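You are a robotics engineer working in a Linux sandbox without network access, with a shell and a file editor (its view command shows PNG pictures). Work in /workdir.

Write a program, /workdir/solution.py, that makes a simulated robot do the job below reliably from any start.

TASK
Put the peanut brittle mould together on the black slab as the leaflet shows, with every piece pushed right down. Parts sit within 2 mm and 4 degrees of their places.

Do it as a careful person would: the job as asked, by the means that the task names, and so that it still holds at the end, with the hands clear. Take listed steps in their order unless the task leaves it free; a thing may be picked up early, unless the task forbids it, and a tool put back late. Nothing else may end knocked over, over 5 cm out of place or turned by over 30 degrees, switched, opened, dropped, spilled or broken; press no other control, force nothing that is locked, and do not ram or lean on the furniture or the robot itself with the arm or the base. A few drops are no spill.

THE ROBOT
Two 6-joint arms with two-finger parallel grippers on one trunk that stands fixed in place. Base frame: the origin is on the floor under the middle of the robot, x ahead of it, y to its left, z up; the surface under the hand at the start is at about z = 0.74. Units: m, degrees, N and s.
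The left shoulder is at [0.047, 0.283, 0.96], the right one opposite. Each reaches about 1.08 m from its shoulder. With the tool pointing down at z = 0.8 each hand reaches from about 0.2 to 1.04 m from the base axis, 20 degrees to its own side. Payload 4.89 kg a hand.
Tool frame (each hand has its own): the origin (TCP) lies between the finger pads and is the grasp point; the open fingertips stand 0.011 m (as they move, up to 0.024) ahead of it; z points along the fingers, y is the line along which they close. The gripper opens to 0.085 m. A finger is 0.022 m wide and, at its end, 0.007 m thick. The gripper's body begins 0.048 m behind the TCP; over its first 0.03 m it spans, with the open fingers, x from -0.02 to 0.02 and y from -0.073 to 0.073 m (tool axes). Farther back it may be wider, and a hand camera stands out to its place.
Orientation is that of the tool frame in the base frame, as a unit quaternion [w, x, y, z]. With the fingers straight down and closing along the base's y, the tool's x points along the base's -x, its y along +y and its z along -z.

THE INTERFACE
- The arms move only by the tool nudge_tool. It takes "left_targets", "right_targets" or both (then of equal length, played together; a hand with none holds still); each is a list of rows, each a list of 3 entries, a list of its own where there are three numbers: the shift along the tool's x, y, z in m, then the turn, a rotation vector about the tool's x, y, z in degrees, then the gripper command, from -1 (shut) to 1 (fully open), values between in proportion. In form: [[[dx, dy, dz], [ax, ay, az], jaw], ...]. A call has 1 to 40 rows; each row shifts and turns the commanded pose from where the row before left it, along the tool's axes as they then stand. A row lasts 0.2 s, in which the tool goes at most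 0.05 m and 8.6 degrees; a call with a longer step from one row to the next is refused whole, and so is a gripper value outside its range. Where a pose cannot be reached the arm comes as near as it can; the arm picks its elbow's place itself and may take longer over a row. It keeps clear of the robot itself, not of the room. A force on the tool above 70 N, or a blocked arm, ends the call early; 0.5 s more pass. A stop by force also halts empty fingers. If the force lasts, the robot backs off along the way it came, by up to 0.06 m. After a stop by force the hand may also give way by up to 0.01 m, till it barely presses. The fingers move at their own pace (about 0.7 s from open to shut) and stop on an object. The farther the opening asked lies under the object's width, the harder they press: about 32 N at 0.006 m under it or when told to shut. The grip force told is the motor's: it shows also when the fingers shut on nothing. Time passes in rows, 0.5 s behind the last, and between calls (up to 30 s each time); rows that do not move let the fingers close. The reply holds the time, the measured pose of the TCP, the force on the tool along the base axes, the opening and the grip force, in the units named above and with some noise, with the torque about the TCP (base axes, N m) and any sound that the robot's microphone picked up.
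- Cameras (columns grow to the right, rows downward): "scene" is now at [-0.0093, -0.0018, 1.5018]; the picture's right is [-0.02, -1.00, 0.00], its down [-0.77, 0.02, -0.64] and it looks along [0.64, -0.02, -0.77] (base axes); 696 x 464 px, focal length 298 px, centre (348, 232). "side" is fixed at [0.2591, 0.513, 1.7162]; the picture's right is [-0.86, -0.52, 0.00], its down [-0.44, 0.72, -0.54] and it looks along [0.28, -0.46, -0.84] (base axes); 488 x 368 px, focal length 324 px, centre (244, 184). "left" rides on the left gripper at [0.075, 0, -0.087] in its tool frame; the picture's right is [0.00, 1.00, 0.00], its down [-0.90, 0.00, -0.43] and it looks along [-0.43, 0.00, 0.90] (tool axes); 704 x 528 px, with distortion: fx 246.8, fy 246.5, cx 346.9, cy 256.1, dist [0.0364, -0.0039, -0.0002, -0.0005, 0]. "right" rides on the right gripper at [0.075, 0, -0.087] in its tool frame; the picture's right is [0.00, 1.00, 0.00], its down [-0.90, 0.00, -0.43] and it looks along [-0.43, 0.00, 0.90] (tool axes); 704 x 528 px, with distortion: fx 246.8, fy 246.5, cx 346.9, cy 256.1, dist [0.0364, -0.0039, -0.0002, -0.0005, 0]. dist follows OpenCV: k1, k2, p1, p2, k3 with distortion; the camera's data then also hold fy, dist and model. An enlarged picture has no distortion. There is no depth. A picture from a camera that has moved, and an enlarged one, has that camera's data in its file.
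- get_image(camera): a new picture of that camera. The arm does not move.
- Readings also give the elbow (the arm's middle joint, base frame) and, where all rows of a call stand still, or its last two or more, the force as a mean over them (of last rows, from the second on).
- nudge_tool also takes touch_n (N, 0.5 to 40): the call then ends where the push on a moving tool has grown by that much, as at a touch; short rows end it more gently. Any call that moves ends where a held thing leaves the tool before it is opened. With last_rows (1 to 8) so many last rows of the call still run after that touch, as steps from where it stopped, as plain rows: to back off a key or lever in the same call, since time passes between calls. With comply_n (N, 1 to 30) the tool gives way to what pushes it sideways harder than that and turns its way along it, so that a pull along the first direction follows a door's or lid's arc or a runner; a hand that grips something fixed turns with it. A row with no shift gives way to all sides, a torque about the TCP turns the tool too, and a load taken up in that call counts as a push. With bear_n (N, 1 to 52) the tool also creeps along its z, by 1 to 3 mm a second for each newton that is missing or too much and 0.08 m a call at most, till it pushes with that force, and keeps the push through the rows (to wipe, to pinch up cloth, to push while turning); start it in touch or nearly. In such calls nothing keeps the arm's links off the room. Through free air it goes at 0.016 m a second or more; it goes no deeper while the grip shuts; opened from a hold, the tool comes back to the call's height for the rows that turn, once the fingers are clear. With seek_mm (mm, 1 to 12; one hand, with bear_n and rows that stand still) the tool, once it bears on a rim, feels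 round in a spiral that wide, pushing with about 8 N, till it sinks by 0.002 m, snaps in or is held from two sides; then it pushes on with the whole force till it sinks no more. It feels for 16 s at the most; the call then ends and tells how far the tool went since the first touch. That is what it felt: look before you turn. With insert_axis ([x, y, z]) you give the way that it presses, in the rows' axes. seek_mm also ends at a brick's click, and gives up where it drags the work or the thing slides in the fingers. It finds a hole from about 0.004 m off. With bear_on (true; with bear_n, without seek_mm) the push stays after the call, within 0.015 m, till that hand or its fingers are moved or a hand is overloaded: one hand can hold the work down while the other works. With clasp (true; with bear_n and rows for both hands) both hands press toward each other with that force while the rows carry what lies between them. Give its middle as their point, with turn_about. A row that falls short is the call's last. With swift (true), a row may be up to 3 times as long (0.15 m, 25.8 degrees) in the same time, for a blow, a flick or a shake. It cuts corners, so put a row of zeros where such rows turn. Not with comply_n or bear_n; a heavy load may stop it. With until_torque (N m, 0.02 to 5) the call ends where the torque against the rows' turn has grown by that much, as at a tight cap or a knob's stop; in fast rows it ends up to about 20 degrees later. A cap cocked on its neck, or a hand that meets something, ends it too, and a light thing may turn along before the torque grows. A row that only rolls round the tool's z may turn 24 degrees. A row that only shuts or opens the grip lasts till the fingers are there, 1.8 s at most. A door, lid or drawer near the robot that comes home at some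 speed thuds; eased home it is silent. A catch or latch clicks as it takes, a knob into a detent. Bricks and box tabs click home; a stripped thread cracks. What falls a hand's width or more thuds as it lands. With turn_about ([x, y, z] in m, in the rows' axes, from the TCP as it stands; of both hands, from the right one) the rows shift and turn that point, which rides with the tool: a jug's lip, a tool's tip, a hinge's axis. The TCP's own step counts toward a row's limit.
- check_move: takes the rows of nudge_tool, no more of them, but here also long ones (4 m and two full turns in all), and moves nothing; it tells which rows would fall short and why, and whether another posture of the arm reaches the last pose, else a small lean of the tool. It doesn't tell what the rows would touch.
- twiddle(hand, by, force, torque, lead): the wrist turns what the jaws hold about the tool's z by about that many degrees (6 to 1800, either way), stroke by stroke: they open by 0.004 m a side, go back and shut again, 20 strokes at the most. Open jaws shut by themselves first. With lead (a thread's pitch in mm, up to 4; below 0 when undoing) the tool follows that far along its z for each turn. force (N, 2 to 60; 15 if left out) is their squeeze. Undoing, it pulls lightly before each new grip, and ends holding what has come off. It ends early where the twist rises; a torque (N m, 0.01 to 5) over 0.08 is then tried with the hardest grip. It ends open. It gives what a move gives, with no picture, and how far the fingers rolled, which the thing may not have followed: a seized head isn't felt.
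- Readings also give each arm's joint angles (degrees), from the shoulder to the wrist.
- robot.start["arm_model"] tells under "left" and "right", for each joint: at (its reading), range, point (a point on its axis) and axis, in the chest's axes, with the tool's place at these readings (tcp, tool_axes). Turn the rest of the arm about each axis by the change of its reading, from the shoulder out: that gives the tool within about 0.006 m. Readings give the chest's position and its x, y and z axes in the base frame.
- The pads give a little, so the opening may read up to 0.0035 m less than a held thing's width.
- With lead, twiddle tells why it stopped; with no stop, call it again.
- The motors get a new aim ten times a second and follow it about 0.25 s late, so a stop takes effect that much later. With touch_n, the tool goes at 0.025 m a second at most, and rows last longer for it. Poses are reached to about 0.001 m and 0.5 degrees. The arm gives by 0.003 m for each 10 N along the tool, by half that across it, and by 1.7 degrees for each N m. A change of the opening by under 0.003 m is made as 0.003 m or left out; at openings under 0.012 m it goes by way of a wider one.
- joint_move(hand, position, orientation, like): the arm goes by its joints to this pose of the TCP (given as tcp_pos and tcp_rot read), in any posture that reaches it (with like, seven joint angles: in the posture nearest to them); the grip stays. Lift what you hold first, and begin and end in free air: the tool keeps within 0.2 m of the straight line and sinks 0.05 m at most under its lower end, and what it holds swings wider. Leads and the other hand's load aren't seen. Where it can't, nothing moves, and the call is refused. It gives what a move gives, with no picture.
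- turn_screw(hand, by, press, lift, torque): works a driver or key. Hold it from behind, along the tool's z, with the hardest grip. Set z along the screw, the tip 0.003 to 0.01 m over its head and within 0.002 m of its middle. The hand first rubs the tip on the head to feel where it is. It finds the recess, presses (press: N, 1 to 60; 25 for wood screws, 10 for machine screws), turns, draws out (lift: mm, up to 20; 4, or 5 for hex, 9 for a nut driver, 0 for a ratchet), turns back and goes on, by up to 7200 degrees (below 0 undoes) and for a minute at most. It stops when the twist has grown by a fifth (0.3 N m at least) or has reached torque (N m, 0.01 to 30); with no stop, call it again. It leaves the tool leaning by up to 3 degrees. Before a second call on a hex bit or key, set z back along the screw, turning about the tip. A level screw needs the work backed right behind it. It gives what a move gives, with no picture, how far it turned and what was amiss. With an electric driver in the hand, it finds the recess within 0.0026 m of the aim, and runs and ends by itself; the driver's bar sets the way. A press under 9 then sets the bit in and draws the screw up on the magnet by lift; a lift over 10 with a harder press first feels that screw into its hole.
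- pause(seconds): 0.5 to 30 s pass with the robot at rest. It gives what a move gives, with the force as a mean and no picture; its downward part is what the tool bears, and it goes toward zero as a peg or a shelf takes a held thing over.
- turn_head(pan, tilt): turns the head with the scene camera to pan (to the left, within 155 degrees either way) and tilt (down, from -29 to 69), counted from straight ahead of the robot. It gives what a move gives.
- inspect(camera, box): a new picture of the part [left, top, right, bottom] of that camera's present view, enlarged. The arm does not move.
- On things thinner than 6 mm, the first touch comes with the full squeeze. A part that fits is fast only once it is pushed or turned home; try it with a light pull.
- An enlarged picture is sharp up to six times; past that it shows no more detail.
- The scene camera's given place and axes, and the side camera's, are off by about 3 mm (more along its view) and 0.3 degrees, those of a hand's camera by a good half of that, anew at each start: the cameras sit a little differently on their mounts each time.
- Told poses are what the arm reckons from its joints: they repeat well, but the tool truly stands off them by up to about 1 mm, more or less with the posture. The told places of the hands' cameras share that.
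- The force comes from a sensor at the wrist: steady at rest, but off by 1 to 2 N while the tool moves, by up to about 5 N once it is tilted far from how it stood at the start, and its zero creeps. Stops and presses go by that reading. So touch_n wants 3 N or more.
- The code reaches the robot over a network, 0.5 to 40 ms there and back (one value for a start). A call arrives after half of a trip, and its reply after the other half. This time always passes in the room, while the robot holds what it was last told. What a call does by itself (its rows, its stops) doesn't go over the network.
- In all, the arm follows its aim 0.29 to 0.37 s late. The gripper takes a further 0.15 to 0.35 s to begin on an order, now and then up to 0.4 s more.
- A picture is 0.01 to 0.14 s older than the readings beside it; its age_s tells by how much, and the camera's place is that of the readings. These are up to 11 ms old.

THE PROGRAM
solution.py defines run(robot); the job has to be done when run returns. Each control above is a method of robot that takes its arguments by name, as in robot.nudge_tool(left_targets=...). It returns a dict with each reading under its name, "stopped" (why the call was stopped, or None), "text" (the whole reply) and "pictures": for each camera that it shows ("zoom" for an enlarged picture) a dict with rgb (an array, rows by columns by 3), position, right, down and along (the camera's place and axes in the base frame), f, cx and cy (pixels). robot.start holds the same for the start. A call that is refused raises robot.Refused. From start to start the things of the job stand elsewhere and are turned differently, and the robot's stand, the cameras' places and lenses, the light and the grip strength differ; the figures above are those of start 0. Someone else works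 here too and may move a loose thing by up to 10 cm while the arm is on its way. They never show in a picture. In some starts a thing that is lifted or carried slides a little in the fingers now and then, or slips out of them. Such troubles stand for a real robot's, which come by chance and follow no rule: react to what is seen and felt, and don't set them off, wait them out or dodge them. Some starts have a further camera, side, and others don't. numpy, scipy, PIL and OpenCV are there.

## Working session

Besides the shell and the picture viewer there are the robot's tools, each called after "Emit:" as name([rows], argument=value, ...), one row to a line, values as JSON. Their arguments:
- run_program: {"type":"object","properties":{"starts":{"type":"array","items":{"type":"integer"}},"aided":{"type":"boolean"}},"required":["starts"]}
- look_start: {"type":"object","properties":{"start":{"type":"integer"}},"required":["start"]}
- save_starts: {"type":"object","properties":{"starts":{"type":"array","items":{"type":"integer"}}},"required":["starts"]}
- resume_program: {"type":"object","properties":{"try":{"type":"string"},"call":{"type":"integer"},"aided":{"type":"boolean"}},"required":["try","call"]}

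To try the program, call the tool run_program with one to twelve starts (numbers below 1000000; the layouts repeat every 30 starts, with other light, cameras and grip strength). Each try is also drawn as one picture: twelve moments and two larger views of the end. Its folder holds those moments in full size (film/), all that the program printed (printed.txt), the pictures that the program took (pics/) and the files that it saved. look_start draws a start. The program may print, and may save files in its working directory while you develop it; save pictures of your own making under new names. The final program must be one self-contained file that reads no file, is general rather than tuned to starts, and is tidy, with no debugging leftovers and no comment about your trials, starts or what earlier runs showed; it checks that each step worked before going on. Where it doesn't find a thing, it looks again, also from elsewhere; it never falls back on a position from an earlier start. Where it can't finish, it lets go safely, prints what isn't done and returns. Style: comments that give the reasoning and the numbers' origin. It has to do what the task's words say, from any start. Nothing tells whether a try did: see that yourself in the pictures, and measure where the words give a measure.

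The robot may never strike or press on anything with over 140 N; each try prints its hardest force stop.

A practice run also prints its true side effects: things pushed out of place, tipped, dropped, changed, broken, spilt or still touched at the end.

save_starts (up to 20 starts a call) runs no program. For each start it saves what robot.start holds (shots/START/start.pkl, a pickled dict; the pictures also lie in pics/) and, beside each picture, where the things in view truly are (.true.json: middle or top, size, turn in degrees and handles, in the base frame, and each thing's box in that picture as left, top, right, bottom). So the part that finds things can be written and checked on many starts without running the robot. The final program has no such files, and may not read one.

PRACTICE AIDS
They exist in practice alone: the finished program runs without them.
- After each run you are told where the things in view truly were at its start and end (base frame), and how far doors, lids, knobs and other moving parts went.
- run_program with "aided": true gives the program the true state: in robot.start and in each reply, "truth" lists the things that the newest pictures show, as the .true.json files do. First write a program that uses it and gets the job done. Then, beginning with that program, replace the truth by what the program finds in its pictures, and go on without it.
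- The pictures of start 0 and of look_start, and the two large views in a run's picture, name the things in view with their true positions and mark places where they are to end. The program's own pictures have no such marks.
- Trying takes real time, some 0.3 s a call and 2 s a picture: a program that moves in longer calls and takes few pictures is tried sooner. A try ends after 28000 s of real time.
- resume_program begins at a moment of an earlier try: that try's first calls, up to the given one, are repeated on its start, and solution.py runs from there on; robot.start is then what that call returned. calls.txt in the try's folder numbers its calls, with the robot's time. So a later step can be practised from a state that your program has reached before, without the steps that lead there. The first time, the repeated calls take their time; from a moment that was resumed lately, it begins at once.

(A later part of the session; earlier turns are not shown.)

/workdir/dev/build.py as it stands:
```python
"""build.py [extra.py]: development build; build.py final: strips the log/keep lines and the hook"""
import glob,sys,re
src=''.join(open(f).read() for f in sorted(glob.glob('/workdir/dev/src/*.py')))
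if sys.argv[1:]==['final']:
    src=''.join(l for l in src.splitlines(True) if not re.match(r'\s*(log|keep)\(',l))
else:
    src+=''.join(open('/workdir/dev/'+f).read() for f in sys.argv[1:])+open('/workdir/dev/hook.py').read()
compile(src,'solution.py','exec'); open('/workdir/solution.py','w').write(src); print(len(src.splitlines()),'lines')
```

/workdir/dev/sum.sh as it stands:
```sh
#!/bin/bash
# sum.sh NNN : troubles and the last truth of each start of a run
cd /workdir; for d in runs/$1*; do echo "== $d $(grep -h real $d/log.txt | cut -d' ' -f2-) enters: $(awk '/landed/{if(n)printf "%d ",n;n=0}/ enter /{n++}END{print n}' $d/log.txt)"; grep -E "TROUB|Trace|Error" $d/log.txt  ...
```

View /tmp/tr0.png

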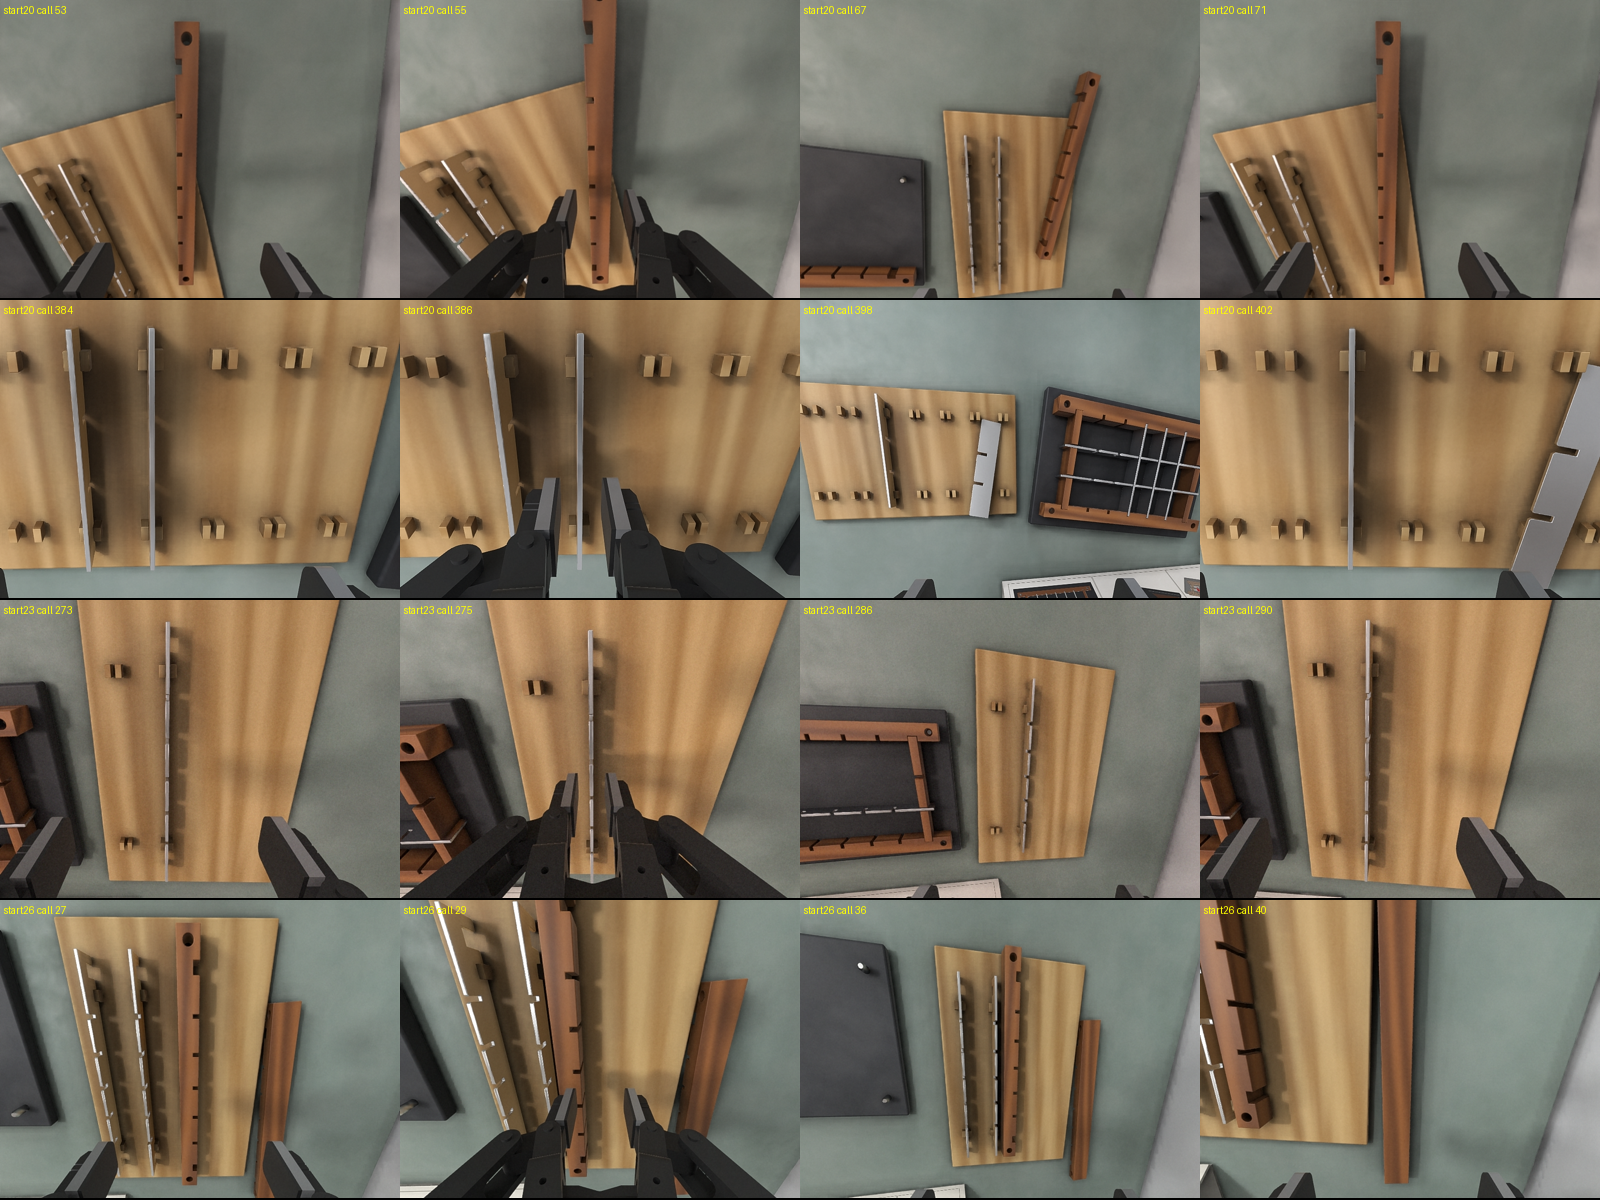

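View /tmp/tr1.png

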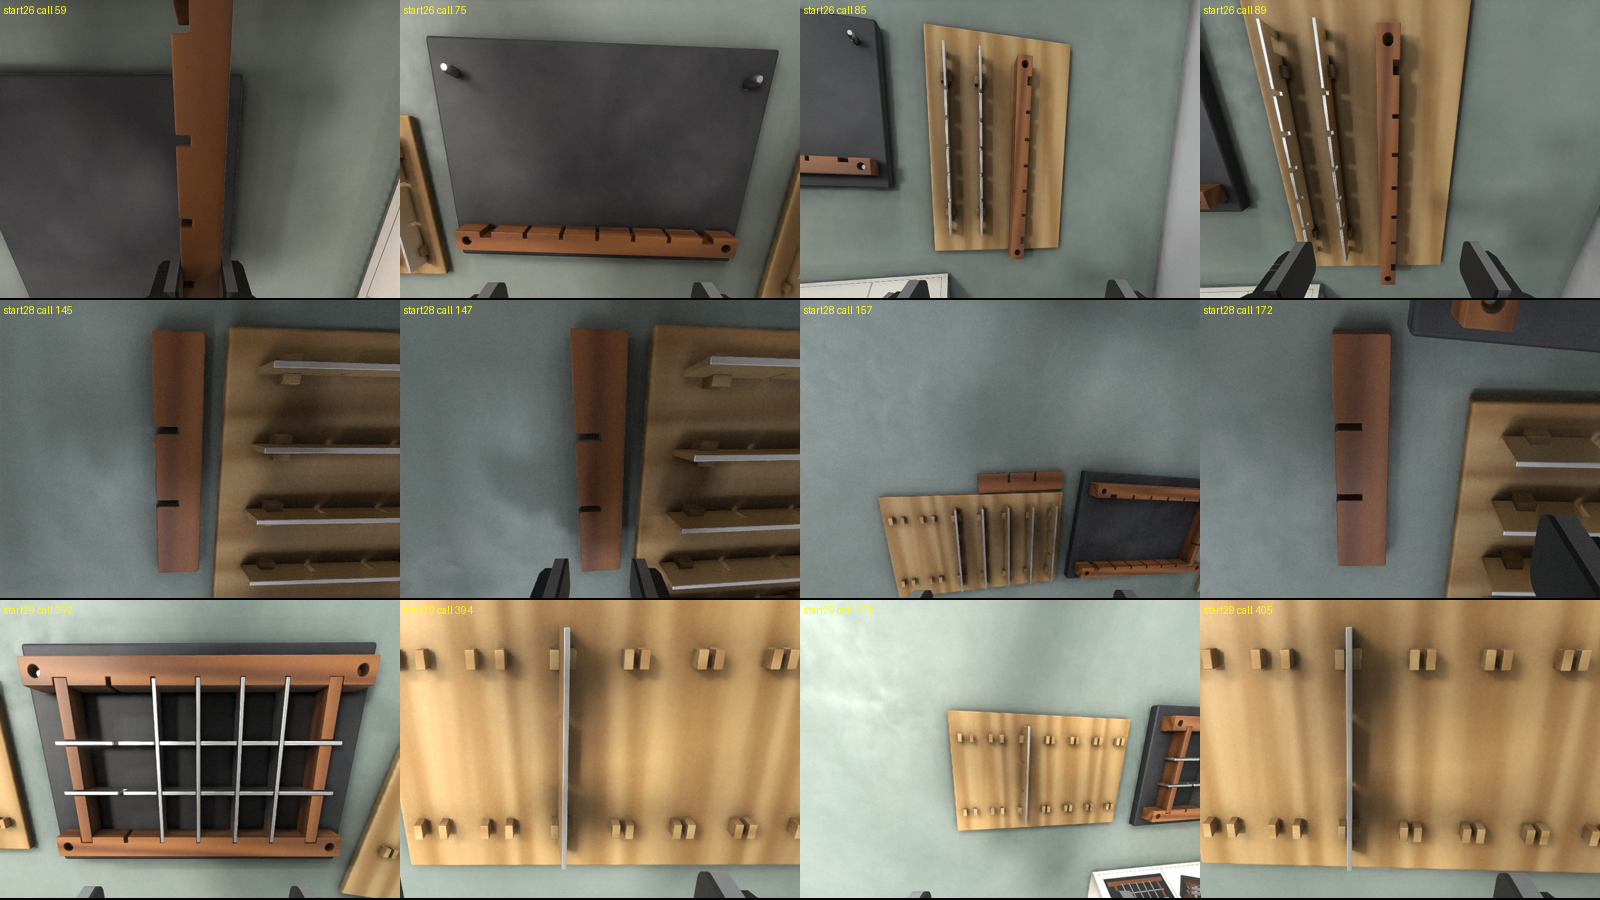

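```bash
cd /workdir; md5sum solution.py dev/final_059.py
```

```text
e1dd424e6caf389b8303376cf5c9cf61  solution.py
e1dd424e6caf389b8303376cf5c9cf61  dev/final_059.py
```

Emit:
run_program(starts=[50,51,52,53,54,55,56,57,58,59], aided=false)

```text
start 50: the program ran to its end; ended at 1266 s after 559 calls; force stops 0; side effects: none; picture: runs/060_start50/film.png
truly, at the start (base frame, m): stone slab middle [0.596, 0.027, 0.759], turned -98.0 degrees; grooved rail middle [0.544, 0.408, 0.764], turned -15.0 degrees; grooved rail middle [0.608, 0.336, 0.764], turned 179.0 degrees; long divider middle [0.607, 0.288, 0.764], turned -1.0 degrees; long divider middle [0.606, 0.244, 0.764], turned -1.0 degrees; end wall middle [0.493, -0.446, 0.763], turned -94.0 degrees; end wall middle [0.557, -0.492, 0.759], turned 123.0 degrees; short divider middle [0.575, -0.175, 0.764], turned 0.0 degrees; short divider middle [0.575, -0.214, 0.764], turned 0.0 degrees; short divider middle [0.575, -0.253, 0.764], turned 0.0 degrees; short divider middle [0.575, -0.292, 0.764], turned 0.0 degrees; short divider middle [0.575, -0.331, 0.764], turned 0.0 degrees; divider board middle [0.575, -0.295, 0.75], turned -90.0 degrees; rail board middle [0.608, 0.318, 0.75], turned -91.0 degrees; leaflet middle [0.87, 0.03, 0.873], turned -90.0 degrees
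truly, at the end (base frame, m): stone slab middle [0.598, 0.027, 0.759], turned -98.0 degrees; grooved rail middle [0.525, 0.036, 0.772], turned 82.0 degrees; grooved rail middle [0.671, 0.017, 0.772], turned -98.0 degrees; long divider middle [0.577, 0.029, 0.772], turned 82.0 degrees; long divider middle [0.619, 0.024, 0.772], turned 82.0 degrees; end wall middle [0.584, -0.08, 0.772], turned 173.0 degrees; end wall middle [0.612, 0.134, 0.772], turned 172.0 degrees; short divider middle [0.608, 0.096, 0.772], turned -8.0 degrees; short divider middle [0.603, 0.061, 0.772], turned -8.0 degrees; short divider middle [0.598, 0.027, 0.772], turned -8.0 degrees; short divider middle [0.594, -0.008, 0.772], turned -8.0 degrees; short divider middle [0.589, -0.043, 0.772], turned -8.0 degrees; napkin middle [0.356, -0.679, 0.755], its own corners [[0.382, -0.654, 0.74], [0.426, -0.714, 0.759], [0.368, -0.81, 0.741], [0.245, -0.589, 0.741]], 38% lying open; rail board middle [0.608, 0.317, 0.75], turned -91.0 degrees; divider board middle [0.575, -0.293, 0.75], turned -90.0 degrees

start 51: the program ran to its end; ended at 1465 s after 623 calls; force stops 1, the hardest at 70 N; side effects: none; picture: runs/060_start51/film.png
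truly, at the start (base frame, m): stone slab middle [0.547, 0.085, 0.759], turned -92.0 degrees; grooved rail middle [0.616, 0.517, 0.759], turned 158.0 degrees; grooved rail middle [0.585, 0.391, 0.764], turned 177.0 degrees; long divider middle [0.583, 0.343, 0.764], turned -3.0 degrees; long divider middle [0.581, 0.299, 0.764], turned -3.0 degrees; end wall middle [0.563, -0.463, 0.754], turned -125.0 degrees; end wall middle [0.67, -0.371, 0.745], turned -92.0 degrees; short divider middle [0.591, -0.114, 0.764], turned -5.0 degrees; short divider middle [0.588, -0.153, 0.764], turned -5.0 degrees; short divider middle [0.584, -0.192, 0.764], turned -5.0 degrees; short divider middle [0.58, -0.23, 0.764], turned -5.0 degrees; short divider middle [0.577, -0.269, 0.764], turned -5.0 degrees; leaflet middle [0.861, 0.107, 0.873], turned -88.0 degrees; divider board middle [0.58, -0.233, 0.75], turned -95.0 degrees; rail board middle [0.584, 0.373, 0.75], turned -93.0 degrees
truly, at the end (base frame, m): stone slab middle [0.549, 0.085, 0.759], turned -92.0 degrees; grooved rail middle [0.476, 0.088, 0.772], turned 88.0 degrees; grooved rail middle [0.622, 0.082, 0.772], turned -93.0 degrees; long divider middle [0.529, 0.086, 0.772], turned 88.0 degrees; long divider middle [0.571, 0.084, 0.772], turned 88.0 degrees; end wall middle [0.554, 0.193, 0.772], turned 178.0 degrees; end wall middle [0.545, -0.023, 0.772], turned -3.0 degrees; short divider middle [0.553, 0.155, 0.772], turned -3.0 degrees; short divider middle [0.551, 0.12, 0.772], turned -2.0 degrees; short divider middle [0.55, 0.085, 0.772], turned -2.0 degrees; short divider middle [0.548, 0.05, 0.772], turned -2.0 degrees; short divider middle [0.547, 0.015, 0.772], turned -3.0 degrees; rail board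 middle [0.584, 0.374, 0.75], turned -93.0 degrees; napkin middle [0.356, -0.629, 0.755], its own corners [[0.382, -0.604, 0.74], [0.426, -0.664, 0.759], [0.368, -0.76, 0.741], [0.245, -0.539, 0.741]], 38% lying open; divider board middle [0.58, -0.234, 0.75], turned -96.0 degrees

start 52: the program ran to its end; ended at 1268 s after 549 calls; force stops 1, the hardest at 70 N; side effects: none; picture: runs/060_start52/film.png
truly, at the start (base frame, m): stone slab middle [0.66, 0.078, 0.759], turned -85.0 degrees; grooved rail middle [0.685, 0.532, 0.754], turned -3.0 degrees; grooved rail middle [0.678, 0.384, 0.764], turned -175.0 degrees; long divider middle [0.682, 0.337, 0.764], turned 5.0 degrees; long divider middle [0.686, 0.293, 0.764], turned 5.0 degrees; end wall middle [0.561, -0.38, 0.745], turned 84.0 degrees; end wall middle [0.64, -0.421, 0.761], turned -84.0 degrees; short divider middle [0.675, -0.125, 0.764], turned 0.0 degrees; short divider middle [0.675, -0.164, 0.764], turned 0.0 degrees; short divider middle [0.675, -0.203, 0.764], turned 0.0 degrees; short divider middle [0.675, -0.242, 0.764], turned 0.0 degrees; short divider middle [0.675, -0.281, 0.764], turned 0.0 degrees; rail board middle [0.679, 0.366, 0.75], turned -85.0 degrees; divider board middle [0.675, -0.245, 0.75], turned -90.0 degrees; leaflet middle [0.958, 0.105, 0.873], turned -88.0 degrees
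truly, at the end (base frame, m): stone slab middle [0.661, 0.078, 0.759], turned -85.0 degrees; grooved rail middle [0.589, 0.072, 0.772], turned 95.0 degrees; grooved rail middle [0.734, 0.085, 0.772], turned -85.0 degrees; long divider middle [0.641, 0.077, 0.772], turned -85.0 degrees; long divider middle [0.683, 0.08, 0.772], turned -85.0 degrees; end wall middle [0.671, -0.029, 0.772], turned 5.0 degrees; end wall middle [0.653, 0.186, 0.772], turned 5.0 degrees; short divider middle [0.656, 0.148, 0.772], turned 5.0 degrees; short divider middle [0.659, 0.113, 0.772], turned 5.0 degrees; short divider middle [0.662, 0.078, 0.772], turned 5.0 degrees; short divider middle [0.665, 0.043, 0.772], turned 5.0 degrees; short divider middle [0.668, 0.009, 0.772], turned 5.0 degrees; napkin middle [0.456, -0.629, 0.755], its own corners [[0.482, -0.604, 0.74], [0.526, -0.664, 0.759], [0.468, -0.76, 0.741], [0.345, -0.539, 0.741]], 38% lying open; rail board middle [0.679, 0.367, 0.75], turned -85.0 degrees; divider board middle [0.675, -0.244, 0.75], turned -90.0 degrees

start 53: the program ran to its end; ended at 1215 s after 546 calls; force stops 0; side effects: none; picture: runs/060_start53/film.png
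truly, at the start (base frame, m): stone slab middle [0.648, 0.149, 0.759], turned -90.0 degrees; grooved rail middle [0.725, 0.536, 0.763], turned 7.0 degrees; grooved rail middle [0.635, 0.452, 0.764], turned 177.0 degrees; long divider middle [0.633, 0.404, 0.764], turned -3.0 degrees; long divider middle [0.631, 0.36, 0.764], turned -3.0 degrees; end wall middle [0.745, -0.211, 0.754], turned 68.0 degrees; end wall middle [0.558, -0.371, 0.759], turned 32.0 degrees; short divider middle [0.625, -0.075, 0.764], turned 0.0 degrees; short divider middle [0.625, -0.114, 0.764], turned 0.0 degrees; short divider middle [0.625, -0.153, 0.764], turned 0.0 degrees; short divider middle [0.625, -0.192, 0.764], turned 0.0 degrees; short divider middle [0.625, -0.231, 0.764], turned 0.0 degrees; divider board middle [0.625, -0.195, 0.75], turned -90.0 degrees; rail board middle [0.635, 0.434, 0.75], turned -93.0 degrees; leaflet middle [0.907, 0.146, 0.873], turned -92.0 degrees
truly, at the end (base frame, m): stone slab middle [0.649, 0.149, 0.759], turned -90.0 degrees; grooved rail middle [0.722, 0.15, 0.772], turned -90.0 degrees; grooved rail middle [0.576, 0.149, 0.772], turned 90.0 degrees; long divider middle [0.628, 0.149, 0.772], turned 90.0 degrees; long divider middle [0.67, 0.149, 0.772], turned -90.0 degrees; end wall middle [0.649, 0.257, 0.772], turned 0.0 degrees; end wall middle [0.649, 0.041, 0.772], turned 0.0 degrees; short divider middle [0.65, 0.219, 0.772], turned 0.0 degrees; short divider middle [0.649, 0.184, 0.772], turned 0.0 degrees; short divider middle [0.649, 0.149, 0.772], turned 0.0 degrees; short divider middle [0.649, 0.114, 0.772], turned 0.0 degrees; short divider middle [0.649, 0.08, 0.772], turned 0.0 degrees; napkin middle [0.406,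 -0.579, 0.755], its own corners [[0.432, -0.554, 0.74], [0.476, -0.614, 0.759], [0.418, -0.71, 0.741], [0.295, -0.489, 0.741]], 38% lying open; rail board middle [0.635, 0.435, 0.75], turned -93.0 degrees; divider board middle [0.625, -0.193, 0.75], turned -90.0 degrees

start 54: the program ran to its end; ended at 1400 s after 623 calls; force stops 0; side effects: none; picture: runs/060_start54/film.png
truly, at the start (base frame, m): stone slab middle [0.591, 0.188, 0.759], turned -85.0 degrees; grooved rail middle [0.553, 0.607, 0.76], turned 151.0 degrees; grooved rail middle [0.589, 0.485, 0.764], turned 179.0 degrees; long divider middle [0.588, 0.437, 0.764], turned -1.0 degrees; long divider middle [0.587, 0.393, 0.764], turned -1.0 degrees; end wall middle [0.53, 0.008, 0.754], turned 3.0 degrees; end wall middle [0.625, -0.332, 0.754], turned -178.0 degrees; short divider middle [0.575, -0.025, 0.764], turned 0.0 degrees; short divider middle [0.575, -0.064, 0.764], turned 0.0 degrees; short divider middle [0.575, -0.103, 0.764], turned 0.0 degrees; short divider middle [0.575, -0.142, 0.764], turned 0.0 degrees; short divider middle [0.575, -0.181, 0.764], turned 0.0 degrees; divider board middle [0.575, -0.145, 0.75], turned -90.0 degrees; rail board middle [0.589, 0.467, 0.75], turned -91.0 degrees; leaflet middle [0.87, 0.18, 0.873], turned -90.0 degrees
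truly, at the end (base frame, m): stone slab middle [0.594, 0.189, 0.759], turned -85.0 degrees; grooved rail middle [0.521, 0.183, 0.772], turned 95.0 degrees; grooved rail middle [0.667, 0.195, 0.772], turned -85.0 degrees; long divider middle [0.573, 0.187, 0.772], turned -85.0 degrees; long divider middle [0.615, 0.191, 0.772], turned -85.0 degrees; end wall middle [0.585, 0.296, 0.772], turned 5.0 degrees; end wall middle [0.603, 0.081, 0.772], turned -175.0 degrees; short divider middle [0.588, 0.259, 0.772], turned 5.0 degrees; short divider middle [0.591, 0.224, 0.772], turned 5.0 degrees; short divider middle [0.594, 0.189, 0.772], turned 5.0 degrees; short divider middle [0.597, 0.154, 0.772], turned 5.0 degrees; short divider middle [0.6, 0.119, 0.772], turned 5.0 degrees; rail board middle [0.589, 0.467, 0.75], turned -91.0 degrees; napkin middle [0.356, -0.529, 0.755], its own corners [[0.382, -0.504, 0.74], [0.426, -0.564, 0.759], [0.368, -0.66, 0.741], [0.245, -0.439, 0.741]], 38% lying open; divider board middle [0.575, -0.147, 0.75], turned -90.0 degrees

start 55: the program ran to its end; ended at 1346 s after 587 calls; force stops 1, the hardest at 70 N; side effects: none; picture: runs/060_start55/film.png
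truly, at the start (base frame, m): stone slab middle [0.663, -0.016, 0.759], turned -97.0 degrees; grooved rail middle [0.695, 0.436, 0.76], turned 55.0 degrees; grooved rail middle [0.694, 0.294, 0.764], turned -175.0 degrees; long divider middle [0.698, 0.246, 0.764], turned 5.0 degrees; long divider middle [0.702, 0.203, 0.764], turned 5.0 degrees; end wall middle [0.692, -0.558, 0.754], turned -92.0 degrees; end wall middle [0.639, -0.504, 0.762], turned -110.0 degrees; short divider middle [0.667, -0.222, 0.764], turned 2.0 degrees; short divider middle [0.669, -0.26, 0.764], turned 2.0 degrees; short divider middle [0.67, -0.299, 0.764], turned 2.0 degrees; short divider middle [0.671, -0.338, 0.764], turned 2.0 degrees; short divider middle [0.673, -0.377, 0.764], turned 2.0 degrees; divider board middle [0.672, -0.341, 0.75], turned -88.0 degrees; rail board middle [0.696, 0.276, 0.75], turned -85.0 degrees
truly, at the end (base frame, m): stone slab middle [0.665, -0.016, 0.759], turned -97.0 degrees; grooved rail middle [0.592, -0.007, 0.772], turned 83.0 degrees; grooved rail middle [0.738, -0.024, 0.772], turned -97.0 degrees; long divider middle [0.645, -0.013, 0.772], turned 83.0 degrees; long divider middle [0.686, -0.018, 0.772], turned 83.0 degrees; end wall middle [0.653, -0.123, 0.772], turned 173.0 degrees; end wall middle [0.678, 0.092, 0.772], turned 173.0 degrees; short divider middle [0.674, 0.054, 0.772], turned -7.0 degrees; short divider middle [0.67, 0.019, 0.772], turned -7.0 degrees; short divider middle [0.666, -0.016, 0.772], turned -7.0 degrees; short divider middle [0.662, -0.05, 0.772], turned -7.0 degrees; short divider middle [0.657, -0.085, 0.772], turned -7.0 degrees; napkin middle [0.457, -0.729, 0.755], its own corners [[0.482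, -0.704, 0.74], [0.526, -0.764, 0.759], [0.469, -0.86, 0.741], [0.345, -0.639, 0.741]], 38% lying open; rail board middle [0.696, 0.277, 0.75], turned -85.0 degrees; divider board middle [0.671, -0.335, 0.75], turned -88.0 degrees

start 56: the program ran to its end; ended at 219 s after 96 calls; force stops 0; side effects: mould end b is still touched; picture: runs/060_start56/film.png
truly, at the start (base frame, m): stone slab middle [0.635, 0.126, 0.759], turned -92.0 degrees; grooved rail middle [0.746, 0.552, 0.751], turned -177.0 degrees; grooved rail middle [0.688, 0.446, 0.764], turned 178.0 degrees; long divider middle [0.686, 0.398, 0.764], turned -2.0 degrees; long divider middle [0.685, 0.354, 0.764], turned -2.0 degrees; end wall middle [0.775, -0.276, 0.754], turned -98.0 degrees; end wall middle [0.597, -0.349, 0.754], turned 175.0 degrees; short divider middle [0.675, -0.075, 0.764], turned 0.0 degrees; short divider middle [0.675, -0.114, 0.764], turned 0.0 degrees; short divider middle [0.675, -0.153, 0.764], turned 0.0 degrees; short divider middle [0.675, -0.192, 0.764], turned 0.0 degrees; short divider middle [0.675, -0.231, 0.764], turned 0.0 degrees; divider board middle [0.675, -0.195, 0.75], turned -90.0 degrees; rail board middle [0.687, 0.428, 0.75], turned -92.0 degrees; leaflet middle [0.97, 0.13, 0.873], turned -90.0 degrees
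truly, at the end (base frame, m): stone slab middle [0.635, 0.126, 0.759], turned -92.0 degrees; grooved rail middle [0.562, 0.129, 0.772], turned -92.0 degrees; grooved rail middle [0.708, 0.124, 0.772], turned -92.0 degrees; long divider middle [0.686, 0.398, 0.764], turned -2.0 degrees; long divider middle [0.685, 0.354, 0.764], turned -2.0 degrees; end wall middle [0.775, -0.276, 0.754], turned -98.0 degrees; end wall middle [0.597, -0.348, 0.754], turned 176.0 degrees; short divider middle [0.675, -0.075, 0.764], turned 0.0 degrees; short divider middle [0.675, -0.114, 0.764], turned 0.0 degrees; short divider middle [0.675, -0.153, 0.764], turned 0.0 degrees; short divider middle [0.675, -0.192, 0.764], turned 0.0 degrees; short divider middle [0.675, -0.231, 0.764], turned 0.0 degrees; divider board middle [0.675, -0.195, 0.75], turned -90.0 degrees; napkin middle [0.457, -0.579, 0.755], its own corners [[0.482, -0.554, 0.74], [0.526, -0.614, 0.759], [0.469, -0.71, 0.741], [0.345, -0.489, 0.741]], 38% lying open
The left hand could not withdraw: the left arm cannot reach [ 0.598 -0.346  0.843]
Not done, since the left arm cannot reach [ 0.598 -0.346  0.843].  Not in the mould: end wall, end wall, long divider, long divider, short divider, short divider, short divider, short divider, short divider

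start 57: the program ran to its end; ended at 1316 s after 569 calls; force stops 0; side effects: none; picture: runs/060_start57/film.png
truly, at the start (base frame, m): stone slab middle [0.561, 0.085, 0.759], turned -95.0 degrees; grooved rail middle [0.616, 0.521, 0.76], turned 147.0 degrees; grooved rail middle [0.598, 0.395, 0.764], turned 178.0 degrees; long divider middle [0.597, 0.347, 0.764], turned -2.0 degrees; long divider middle [0.595, 0.303, 0.764], turned -2.0 degrees; end wall middle [0.667, -0.409, 0.762], turned 104.0 degrees; end wall middle [0.53, -0.41, 0.761], turned 132.0 degrees; short divider middle [0.594, -0.127, 0.764], turned 0.0 degrees; short divider middle [0.593, -0.166, 0.764], turned 0.0 degrees; short divider middle [0.593, -0.205, 0.764], turned 0.0 degrees; short divider middle [0.593, -0.244, 0.764], turned 0.0 degrees; short divider middle [0.592, -0.283, 0.764], turned 0.0 degrees; divider board middle [0.593, -0.247, 0.75], turned -90.0 degrees; leaflet middle [0.87, 0.08, 0.873], turned -90.0 degrees; rail board middle [0.598, 0.377, 0.75], turned -92.0 degrees
truly, at the end (base frame, m): stone slab middle [0.563, 0.086, 0.759], turned -95.0 degrees; grooved rail middle [0.491, 0.092, 0.772], turned 85.0 degrees; grooved rail middle [0.637, 0.08, 0.772], turned -95.0 degrees; long divider middle [0.543, 0.088, 0.772], turned 85.0 degrees; long divider middle [0.585, 0.084, 0.772], turned 85.0 degrees; end wall middle [0.555, -0.022, 0.772], turned 175.0 degrees; end wall middle [0.573, 0.193, 0.772], turned 175.0 degrees; short divider middle [0.57, 0.155, 0.772], turned -5.0 degrees; short divider middle [0.567, 0.121, 0.772], turned -5.0 degrees; short divider middle [0.564, 0.086, 0.772], turned -5.0 degrees;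 short divider middle [0.561, 0.051, 0.772], turned -5.0 degrees; short divider middle [0.558, 0.016, 0.772], turned -5.0 degrees; rail board middle [0.598, 0.376, 0.75], turned -92.0 degrees; napkin middle [0.356, -0.629, 0.755], its own corners [[0.382, -0.604, 0.74], [0.426, -0.664, 0.759], [0.368, -0.76, 0.741], [0.245, -0.539, 0.741]], 38% lying open; divider board middle [0.593, -0.247, 0.75], turned -91.0 degrees

start 58: the program ran to its end; ended at 1372 s after 603 calls; force stops 0; side effects: none; picture: runs/060_start58/film.png
truly, at the start (base frame, m): stone slab middle [0.565, -0.029, 0.759], turned -94.0 degrees; grooved rail middle [0.654, 0.4, 0.761], turned -34.0 degrees; grooved rail middle [0.593, 0.289, 0.764], turned 179.0 degrees; long divider middle [0.592, 0.241, 0.764], turned -1.0 degrees; long divider middle [0.591, 0.197, 0.764], turned -1.0 degrees; end wall middle [0.541, -0.53, 0.76], turned 79.0 degrees; end wall middle [0.464, -0.277, 0.745], turned 91.0 degrees; short divider middle [0.575, -0.225, 0.764], turned 0.0 degrees; short divider middle [0.575, -0.264, 0.764], turned 0.0 degrees; short divider middle [0.575, -0.303, 0.764], turned 0.0 degrees; short divider middle [0.575, -0.342, 0.764], turned 0.0 degrees; short divider middle [0.575, -0.381, 0.764], turned 0.0 degrees; divider board middle [0.575, -0.345, 0.75], turned -90.0 degrees; rail board middle [0.593, 0.271, 0.75], turned -91.0 degrees; leaflet middle [0.87, -0.021, 0.873], turned -90.0 degrees
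truly, at the end (base frame, m): stone slab middle [0.567, -0.029, 0.759], turned -94.0 degrees; grooved rail middle [0.494, -0.024, 0.772], turned 86.0 degrees; grooved rail middle [0.64, -0.034, 0.772], turned -94.0 degrees; long divider middle [0.588, -0.031, 0.772], turned 86.0 degrees; long divider middle [0.546, -0.028, 0.773], turned 86.0 degrees; end wall middle [0.575, 0.079, 0.772], turned -4.0 degrees; end wall middle [0.56, -0.137, 0.772], turned -4.0 degrees; short divider middle [0.572, 0.041, 0.772], turned -4.0 degrees; short divider middle [0.57, 0.006, 0.772], turned -4.0 degrees; short divider middle [0.567, -0.029, 0.772], turned -4.0 degrees; short divider middle [0.565, -0.064, 0.772], turned -4.0 degrees; short divider middle [0.563, -0.099, 0.772], turned -4.0 degrees; rail board middle [0.592, 0.269, 0.75], turned -91.0 degrees; napkin middle [0.356, -0.729, 0.755], its own corners [[0.382, -0.704, 0.74], [0.426, -0.764, 0.759], [0.368, -0.86, 0.741], [0.245, -0.639, 0.741]], 38% lying open; divider board middle [0.575, -0.341, 0.75], turned -90.0 degrees

start 59: the program ran to its end; ended at 1175 s after 528 calls; force stops 0; side effects: none; picture: runs/060_start59/film.png
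truly, at the start (base frame, m): stone slab middle [0.668, -0.01, 0.759], turned -90.0 degrees; grooved rail middle [0.711, 0.415, 0.76], turned -169.0 degrees; grooved rail middle [0.688, 0.304, 0.764], turned 170.0 degrees; long divider middle [0.68, 0.256, 0.764], turned -10.0 degrees; long divider middle [0.673, 0.213, 0.764], turned -10.0 degrees; end wall middle [0.709, -0.558, 0.754], turned -9.0 degrees; end wall middle [0.729, -0.509, 0.745], turned -170.0 degrees; short divider middle [0.675, -0.227, 0.764], turned -1.0 degrees; short divider middle [0.675, -0.266, 0.764], turned -1.0 degrees; short divider middle [0.674, -0.305, 0.764], turned -1.0 degrees; short divider middle [0.674, -0.344, 0.764], turned -1.0 degrees; short divider middle [0.673, -0.383, 0.764], turned -1.0 degrees; divider board middle [0.674, -0.347, 0.75], turned -91.0 degrees; rail board middle [0.685, 0.286, 0.75], turned -100.0 degrees; napkin middle [0.456, -0.729, 0.755], its own corners [[0.482, -0.704, 0.74], [0.526, -0.764, 0.759], [0.468, -0.86, 0.741], [0.345, -0.639, 0.741]], 38% lying open
truly, at the end (base frame, m): stone slab middle [0.67, -0.011, 0.759], turned -90.0 degrees; grooved rail middle [0.743, -0.01, 0.772], turned -90.0 degrees; grooved rail middle [0.597, -0.01, 0.772], turned 90.0 degrees; long divider middle [0.649, -0.01, 0.772], turned 90.0 degrees; long divider middle [0.691, -0.01, 0.772], turned -90.0 degrees; end wall middle [0.67, 0.098, 0.772], turned 0.0 degrees; end wall middle [0.67, -0.118, 0.772], turned 0.0 degrees; short divider middle [0.67, 0.06, 0.772], turned 0.0 degrees; short divider middle [0.67, 0.025, 0.772], turned 0.0 degrees; short divider middle [0.67, -0.01, 0.772], turned 0.0 degrees; short divider middle [0.67, -0.045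, 0.772], turned 0.0 degrees; short divider middle [0.67, -0.08, 0.772], turned 0.0 degrees; napkin middle [0.456, -0.729, 0.755], its own corners [[0.482, -0.704, 0.74], [0.526, -0.764, 0.759], [0.468, -0.86, 0.741], [0.345, -0.639, 0.741]], 38% lying open; rail board middle [0.685, 0.287, 0.75], turned -100.0 degrees; divider board middle [0.674, -0.349, 0.75], turned -91.0 degrees
```

View /workdir/runs/060_start56/film.png

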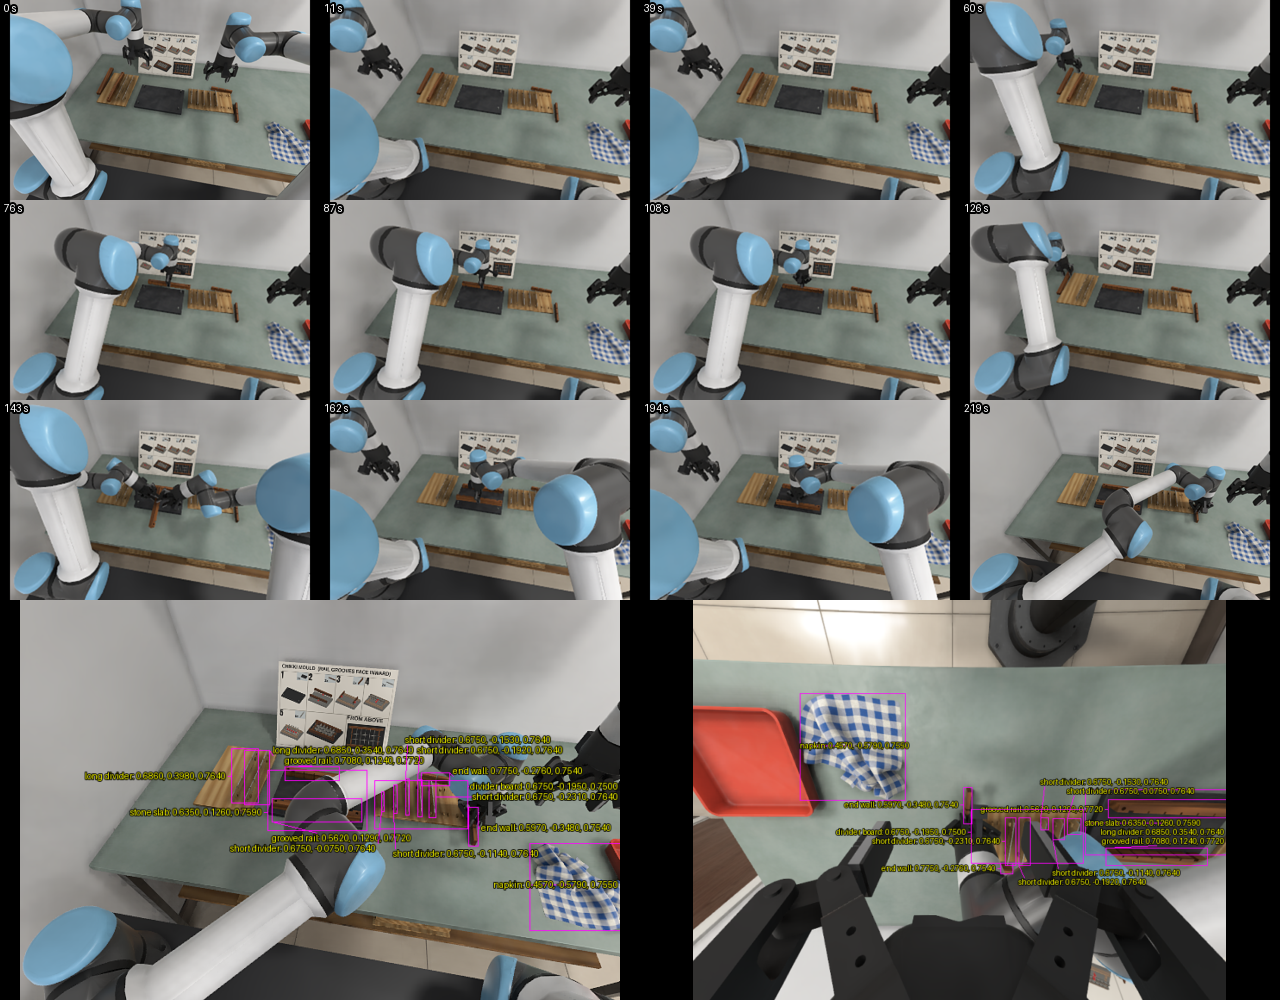

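```bash
cd /workdir; tail -14 runs/060_start56/calls.txt; python3 dev/build.py; cat dev/t16.py; ls dev/*.py | tr '\n' ' '
```

```text
83 182.9 s nudge_tool
84 191.1 s nudge_tool
85 193.6 s nudge_tool
86 194.5 s nudge_tool
87 197.0 s nudge_tool
88 197.0 s inspect
89 203.5 s nudge_tool
90 209.2 s nudge_tool
91 209.2 s inspect
92 212.2 s nudge_tool
93 212.2 s inspect
94 213.2 s nudge_tool
95 217.1 s nudge_tool
96 218.5 s nudge_tool
2091 lines
"""restore a job snapshot offline: from t16 import *; job=get(run,call)"""
from dbg import *
import subprocess,importlib
src=''.join(open(f).read() for f in sorted(glob.glob('/workdir/dev/src/*.py')))+open('/workdir/dev/hook.py').read()
open('/workdir/dev/_full.py','w').write(src)
import _full as L
from _full import *
L.log=lambda *a,**k:print(*a,**k)
def get(run,call):
    return restore(pickle.load(open(f'/workdir/runs/{run}/snap.pkl','rb'))[call],None)
dev/_full.py dev/_lib.py dev/a_tmp.py dev/build.py dev/dbg.py dev/e_tidy1.py dev/e_tidy2.py dev/ed.py dev/embed.py dev/final_059.py dev/hook.py dev/lib0.py dev/mont.py dev/multi.py dev/stats.py dev/t1.py dev/t10.py dev/t11.py dev/t12.py dev/t13.py dev/t14.py dev/t15.py dev/t16.py dev/t17.py dev/t18.py dev/t19.py dev/t2.py dev/t20.py dev/t21.py dev/t22.py dev/t23.py dev/t24.py dev/t25.py dev/t26.py dev/t27.py dev/t28.py dev/t29.py dev/t3.py dev/t30.py dev/t31.py dev/t32.py dev/t33.py dev/t34.py dev/t35.py dev/t36.py dev/t37.py dev/t38.py dev/t39.py dev/t4.py dev/t5.py dev/t6.py dev/t7.py dev/t8.py dev/t9.py dev/tr.py dev/util.py dev/x_base.py dev/x_cam.py dev/x_chan.py dev/x_drop.py dev/x_enter.py dev/x_err.py dev/x_fine.py dev/x_flat.py dev/x_go.py dev/x_look.py dev/x_one.py dev/x_probe.py dev/x_seed.py dev/x_state.py dev/x_survey.py 
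```

Emit:
run_program(starts=[56,58], aided=true)

```text
start 56: the program ran to its end; ended at 1404 s after 603 calls; force stops 0; side effects: none; picture: runs/061_start56/film.png
truly, at the start (base frame, m): stone slab middle [0.635, 0.126, 0.759], turned -92.0 degrees; grooved rail middle [0.746, 0.552, 0.751], turned -177.0 degrees; grooved rail middle [0.688, 0.446, 0.764], turned 178.0 degrees; long divider middle [0.686, 0.398, 0.764], turned -2.0 degrees; long divider middle [0.685, 0.354, 0.764], turned -2.0 degrees; end wall middle [0.775, -0.276, 0.754], turned -98.0 degrees; end wall middle [0.597, -0.349, 0.754], turned 175.0 degrees; short divider middle [0.675, -0.075, 0.764], turned 0.0 degrees; short divider middle [0.675, -0.114, 0.764], turned 0.0 degrees; short divider middle [0.675, -0.153, 0.764], turned 0.0 degrees; short divider middle [0.675, -0.192, 0.764], turned 0.0 degrees; short divider middle [0.675, -0.231, 0.764], turned 0.0 degrees; divider board middle [0.675, -0.195, 0.75], turned -90.0 degrees; rail board middle [0.687, 0.428, 0.75], turned -92.0 degrees; leaflet middle [0.97, 0.13, 0.873], turned -90.0 degrees
truly, at the end (base frame, m): stone slab middle [0.637, 0.127, 0.759], turned -92.0 degrees; grooved rail middle [0.564, 0.13, 0.772], turned -92.0 degrees; grooved rail middle [0.711, 0.125, 0.772], turned -92.0 degrees; long divider middle [0.617, 0.128, 0.772], turned 88.0 degrees; long divider middle [0.659, 0.127, 0.772], turned 88.0 degrees; end wall middle [0.634, 0.019, 0.772], turned 178.0 degrees; end wall middle [0.641, 0.235, 0.772], turned 178.0 degrees; short divider middle [0.64, 0.197, 0.772], turned -2.0 degrees; short divider middle [0.639, 0.162, 0.772], turned -2.0 degrees; short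 divider middle [0.638, 0.127, 0.772], turned -2.0 degrees; short divider middle [0.637, 0.092, 0.772], turned -2.0 degrees; short divider middle [0.636, 0.057, 0.772], turned -2.0 degrees; napkin middle [0.457, -0.579, 0.755], its own corners [[0.482, -0.554, 0.74], [0.526, -0.614, 0.759], [0.469, -0.71, 0.741], [0.345, -0.489, 0.741]], 38% lying open; rail board middle [0.687, 0.428, 0.75], turned -92.0 degrees

start 58: the program ran to its end; ended at 1229 s after 545 calls; force stops 0; side effects: none; picture: runs/061_start58/film.png
truly, at the start (base frame, m): stone slab middle [0.565, -0.029, 0.759], turned -94.0 degrees; grooved rail middle [0.654, 0.4, 0.761], turned -34.0 degrees; grooved rail middle [0.593, 0.289, 0.764], turned 179.0 degrees; long divider middle [0.592, 0.241, 0.764], turned -1.0 degrees; long divider middle [0.591, 0.197, 0.764], turned -1.0 degrees; end wall middle [0.541, -0.53, 0.76], turned 79.0 degrees; end wall middle [0.464, -0.277, 0.745], turned 91.0 degrees; short divider middle [0.575, -0.225, 0.764], turned 0.0 degrees; short divider middle [0.575, -0.264, 0.764], turned 0.0 degrees; short divider middle [0.575, -0.303, 0.764], turned 0.0 degrees; short divider middle [0.575, -0.342, 0.764], turned 0.0 degrees; short divider middle [0.575, -0.381, 0.764], turned 0.0 degrees; divider board middle [0.575, -0.345, 0.75], turned -90.0 degrees; rail board middle [0.593, 0.271, 0.75], turned -91.0 degrees; leaflet middle [0.87, -0.021, 0.873], turned -90.0 degrees
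truly, at the end (base frame, m): stone slab middle [0.567, -0.029, 0.759], turned -94.0 degrees; grooved rail middle [0.494, -0.024, 0.772], turned 86.0 degrees; grooved rail middle [0.64, -0.034, 0.772], turned -94.0 degrees; long divider middle [0.546, -0.028, 0.772], turned 86.0 degrees; long divider middle [0.588, -0.03, 0.772], turned 86.0 degrees; end wall middle [0.574, 0.079, 0.772], turned -4.0 degrees; end wall middle [0.56, -0.137, 0.772], turned -4.0 degrees; short divider middle [0.572, 0.041, 0.772], turned -4.0 degrees; short divider middle [0.57, 0.006, 0.772], turned -4.0 degrees; short divider middle [0.567, -0.029, 0.772], turned -4.0 degrees; short divider middle [0.565, -0.064, 0.772], turned -4.0 degrees; short divider middle [0.563, -0.099, 0.772], turned -3.0 degrees; rail board middle [0.593, 0.27, 0.75], turned -91.0 degrees; napkin middle [0.356, -0.729, 0.755], its own corners [[0.382, -0.704, 0.74], [0.426, -0.764, 0.759], [0.368, -0.86, 0.741], [0.245, -0.639, 0.741]], 38% lying open; divider board middle [0.575, -0.343, 0.75], turned -90.0 degrees
```

```bash
cd /workdir; cp dev/final_059.py solution.py; grep -n -E 'choose|TROUBLE|found|hand over' runs/061_start56/log.txt | cut -c1-190 | head -30; dev/sum.sh 061; echo; grep -h choose runs/05[678]*/log.txt | awk '{print $3, $4}' | sort | uniq -c
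```

```text
8:[18]    found end wall      [ 596.2 -347.4  754.9] yaw  175.59 pitch -0.35 roll   0.79 8.8
9:[18]    found end wall      [ 774.8 -275.3  753. ] yaw  -97.86 pitch -0.94 roll   1.26 8.3
10:[18]    found short divider [ 674.5 -151.8  764.3] yaw   -0.13 pitch  0.12 roll   1.38 6.1
11:[18]    found short divider [ 674.3 -230.2  763.9] yaw  179.92 pitch  0.19 roll   0.92 6.0
12:[18]    found short divider [ 674.6 -190.9  764.2] yaw   -0.11 pitch  0.19 roll   0.75 5.2
13:[18]    found short divider [ 674.9 -112.3  764.1] yaw   -0.16 pitch  0.26 roll   3.45 4.9
14:[18]    found short divider [674.7 -73.9 763.5] yaw   -0.24 pitch  0.34 roll   1.04 4.3
16:[25]    found rail          [745.6 553.2 749.5] yaw -177.35 pitch  0.07 roll -91.06 11.2
17:[25]    found rail          [687.7 446.9 762.9] yaw  178.46 pitch -0.01 roll 179.88 9.4
18:[25]    found long divider  [687.  398.5 762.2] yaw   -1.54 pitch -0.03 roll  -1.37 7.1
19:[25]    found long divider  [685.5 354.6 762.3] yaw   -1.55 pitch -0.13 roll  -0.14 7.0
20:[25] choose left rail          [687.7 446.9 762.9] yaw  178.46 pitch -0.01 roll 179.88 cost 3.6 hold [  0.   0. -19.] [0. 0. 1.] 0.036 False
33:[51] choose left rail          [745.6 553.2 749.5] yaw -177.35 pitch  0.07 roll -91.06 cost 10.1 hold [ 46. -26.   0.] [0. 1. 0.] 0.044 False
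38:[59] hand over left [-0. -1. -0.] 0.046 yaws 0 0
50:[88] choose left end wall      [ 596.2 -347.4  754.9] yaw  175.59 pitch -0.35 roll   0.79 cost 7.7 hold [ 0. -2. 23.] [ 0.    0.09 -1.  ] 0.026 False
74:[159] choose right end wall      [ 774.8 -275.3  753. ] yaw  -97.86 pitch -0.94 roll   1.26 cost 5.0 hold [ 0.  0. 23.] [ 0.  0. -1.] 0.026 False
94:[228] choose left long divider  [685.5 354.6 762.3] yaw   -1.55 pitch -0.13 roll  -0.14 cost 2.7 hold [-27.   0.  19.] [ 0.  0. -1.] 0.019 False
112:[265] choose left long divider  [687.  398.5 762.2] yaw   -1.54 pitch -0.03 roll  -1.37 cost 3.1 hold [-27.   0.  19.] [ 0.  0. -1.] 0.019 False
127:[297] choose right short divider [674.7 -73.9 763.5] yaw   -0.24 pitch  0.34 roll   1.04 cost 2.4 hold [ 0.  0. 19.] [ 0.  0. -1.] 0.019 False
140:[325] choose right short divider [ 674.9 -112.3  764.1] yaw   -0.16 pitch  0.26 roll   3.45 cost 2.8 hold [ 0.  0. 19.] [ 0.  0. -1.] 0.019 False
156:[359] choose right short divider [ 674.5 -151.8  764.3] yaw   -0.13 pitch  0.12 roll   1.38 cost 3.2 hold [ 0.  0. 19.] [ 0.  0. -1.] 0.019 False
172:[393] choose right short divider [ 674.6 -190.9  764.2] yaw   -0.11 pitch  0.19 roll   0.75 cost 3.6 hold [ 0.  0. 19.] [ 0.  0. -1.] 0.019 False
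188:[426] choose right short divider [ 674.3 -230.2  763.9] yaw  179.92 pitch  0.19 roll   0.92 cost 4.0 hold [ 0.  0. 19.] [ 0.  0. -1.] 0.019 False
== runs/061_start56 real 2755 cpu 40 sim 1404.0 enters: 1 1 1 1 1 2 1 1 1 1 1
TRUE [0.637, 0.127] r0(-1 1 0 t0) r1(-0 -0 0 t180) e2(0 0 0 t0) e3(-0 1 0 t0) l4(-1 1 0 t0) l5(-0 1 0 t0) s6(-0 1 0 t0) s7(-0 1 0 t0) s8(-0 1 0 t0) s9(-0 1 0 t1) s10(-0 1 0 t0)
== runs/061_start58 real 2260 cpu 37 sim 1228.8 enters: 1 1 2 1 1 2 1 1 1 1 1
TRUE [0.567, -0.029] r0(0 0 0 t0) r1(-0 -0 0 t0) e2(0 -0 0 t0) e3(-0 0 0 t1) l4(-0 0 0 t1) l5(0 -0 0 t2) s6(-0 0 0 t0) s7(-0 1 0 t0) s8(0 -0 0 t1) s9(0 0 0 t0) s10(0 1 0 t0)

      6 left end
     82 left long
     92 left rail
      9 left short
      9 nothing ['end
      2 nothing ['long
     20 nothing ['short
     76 right end
      1 right rail
    209 right short
```

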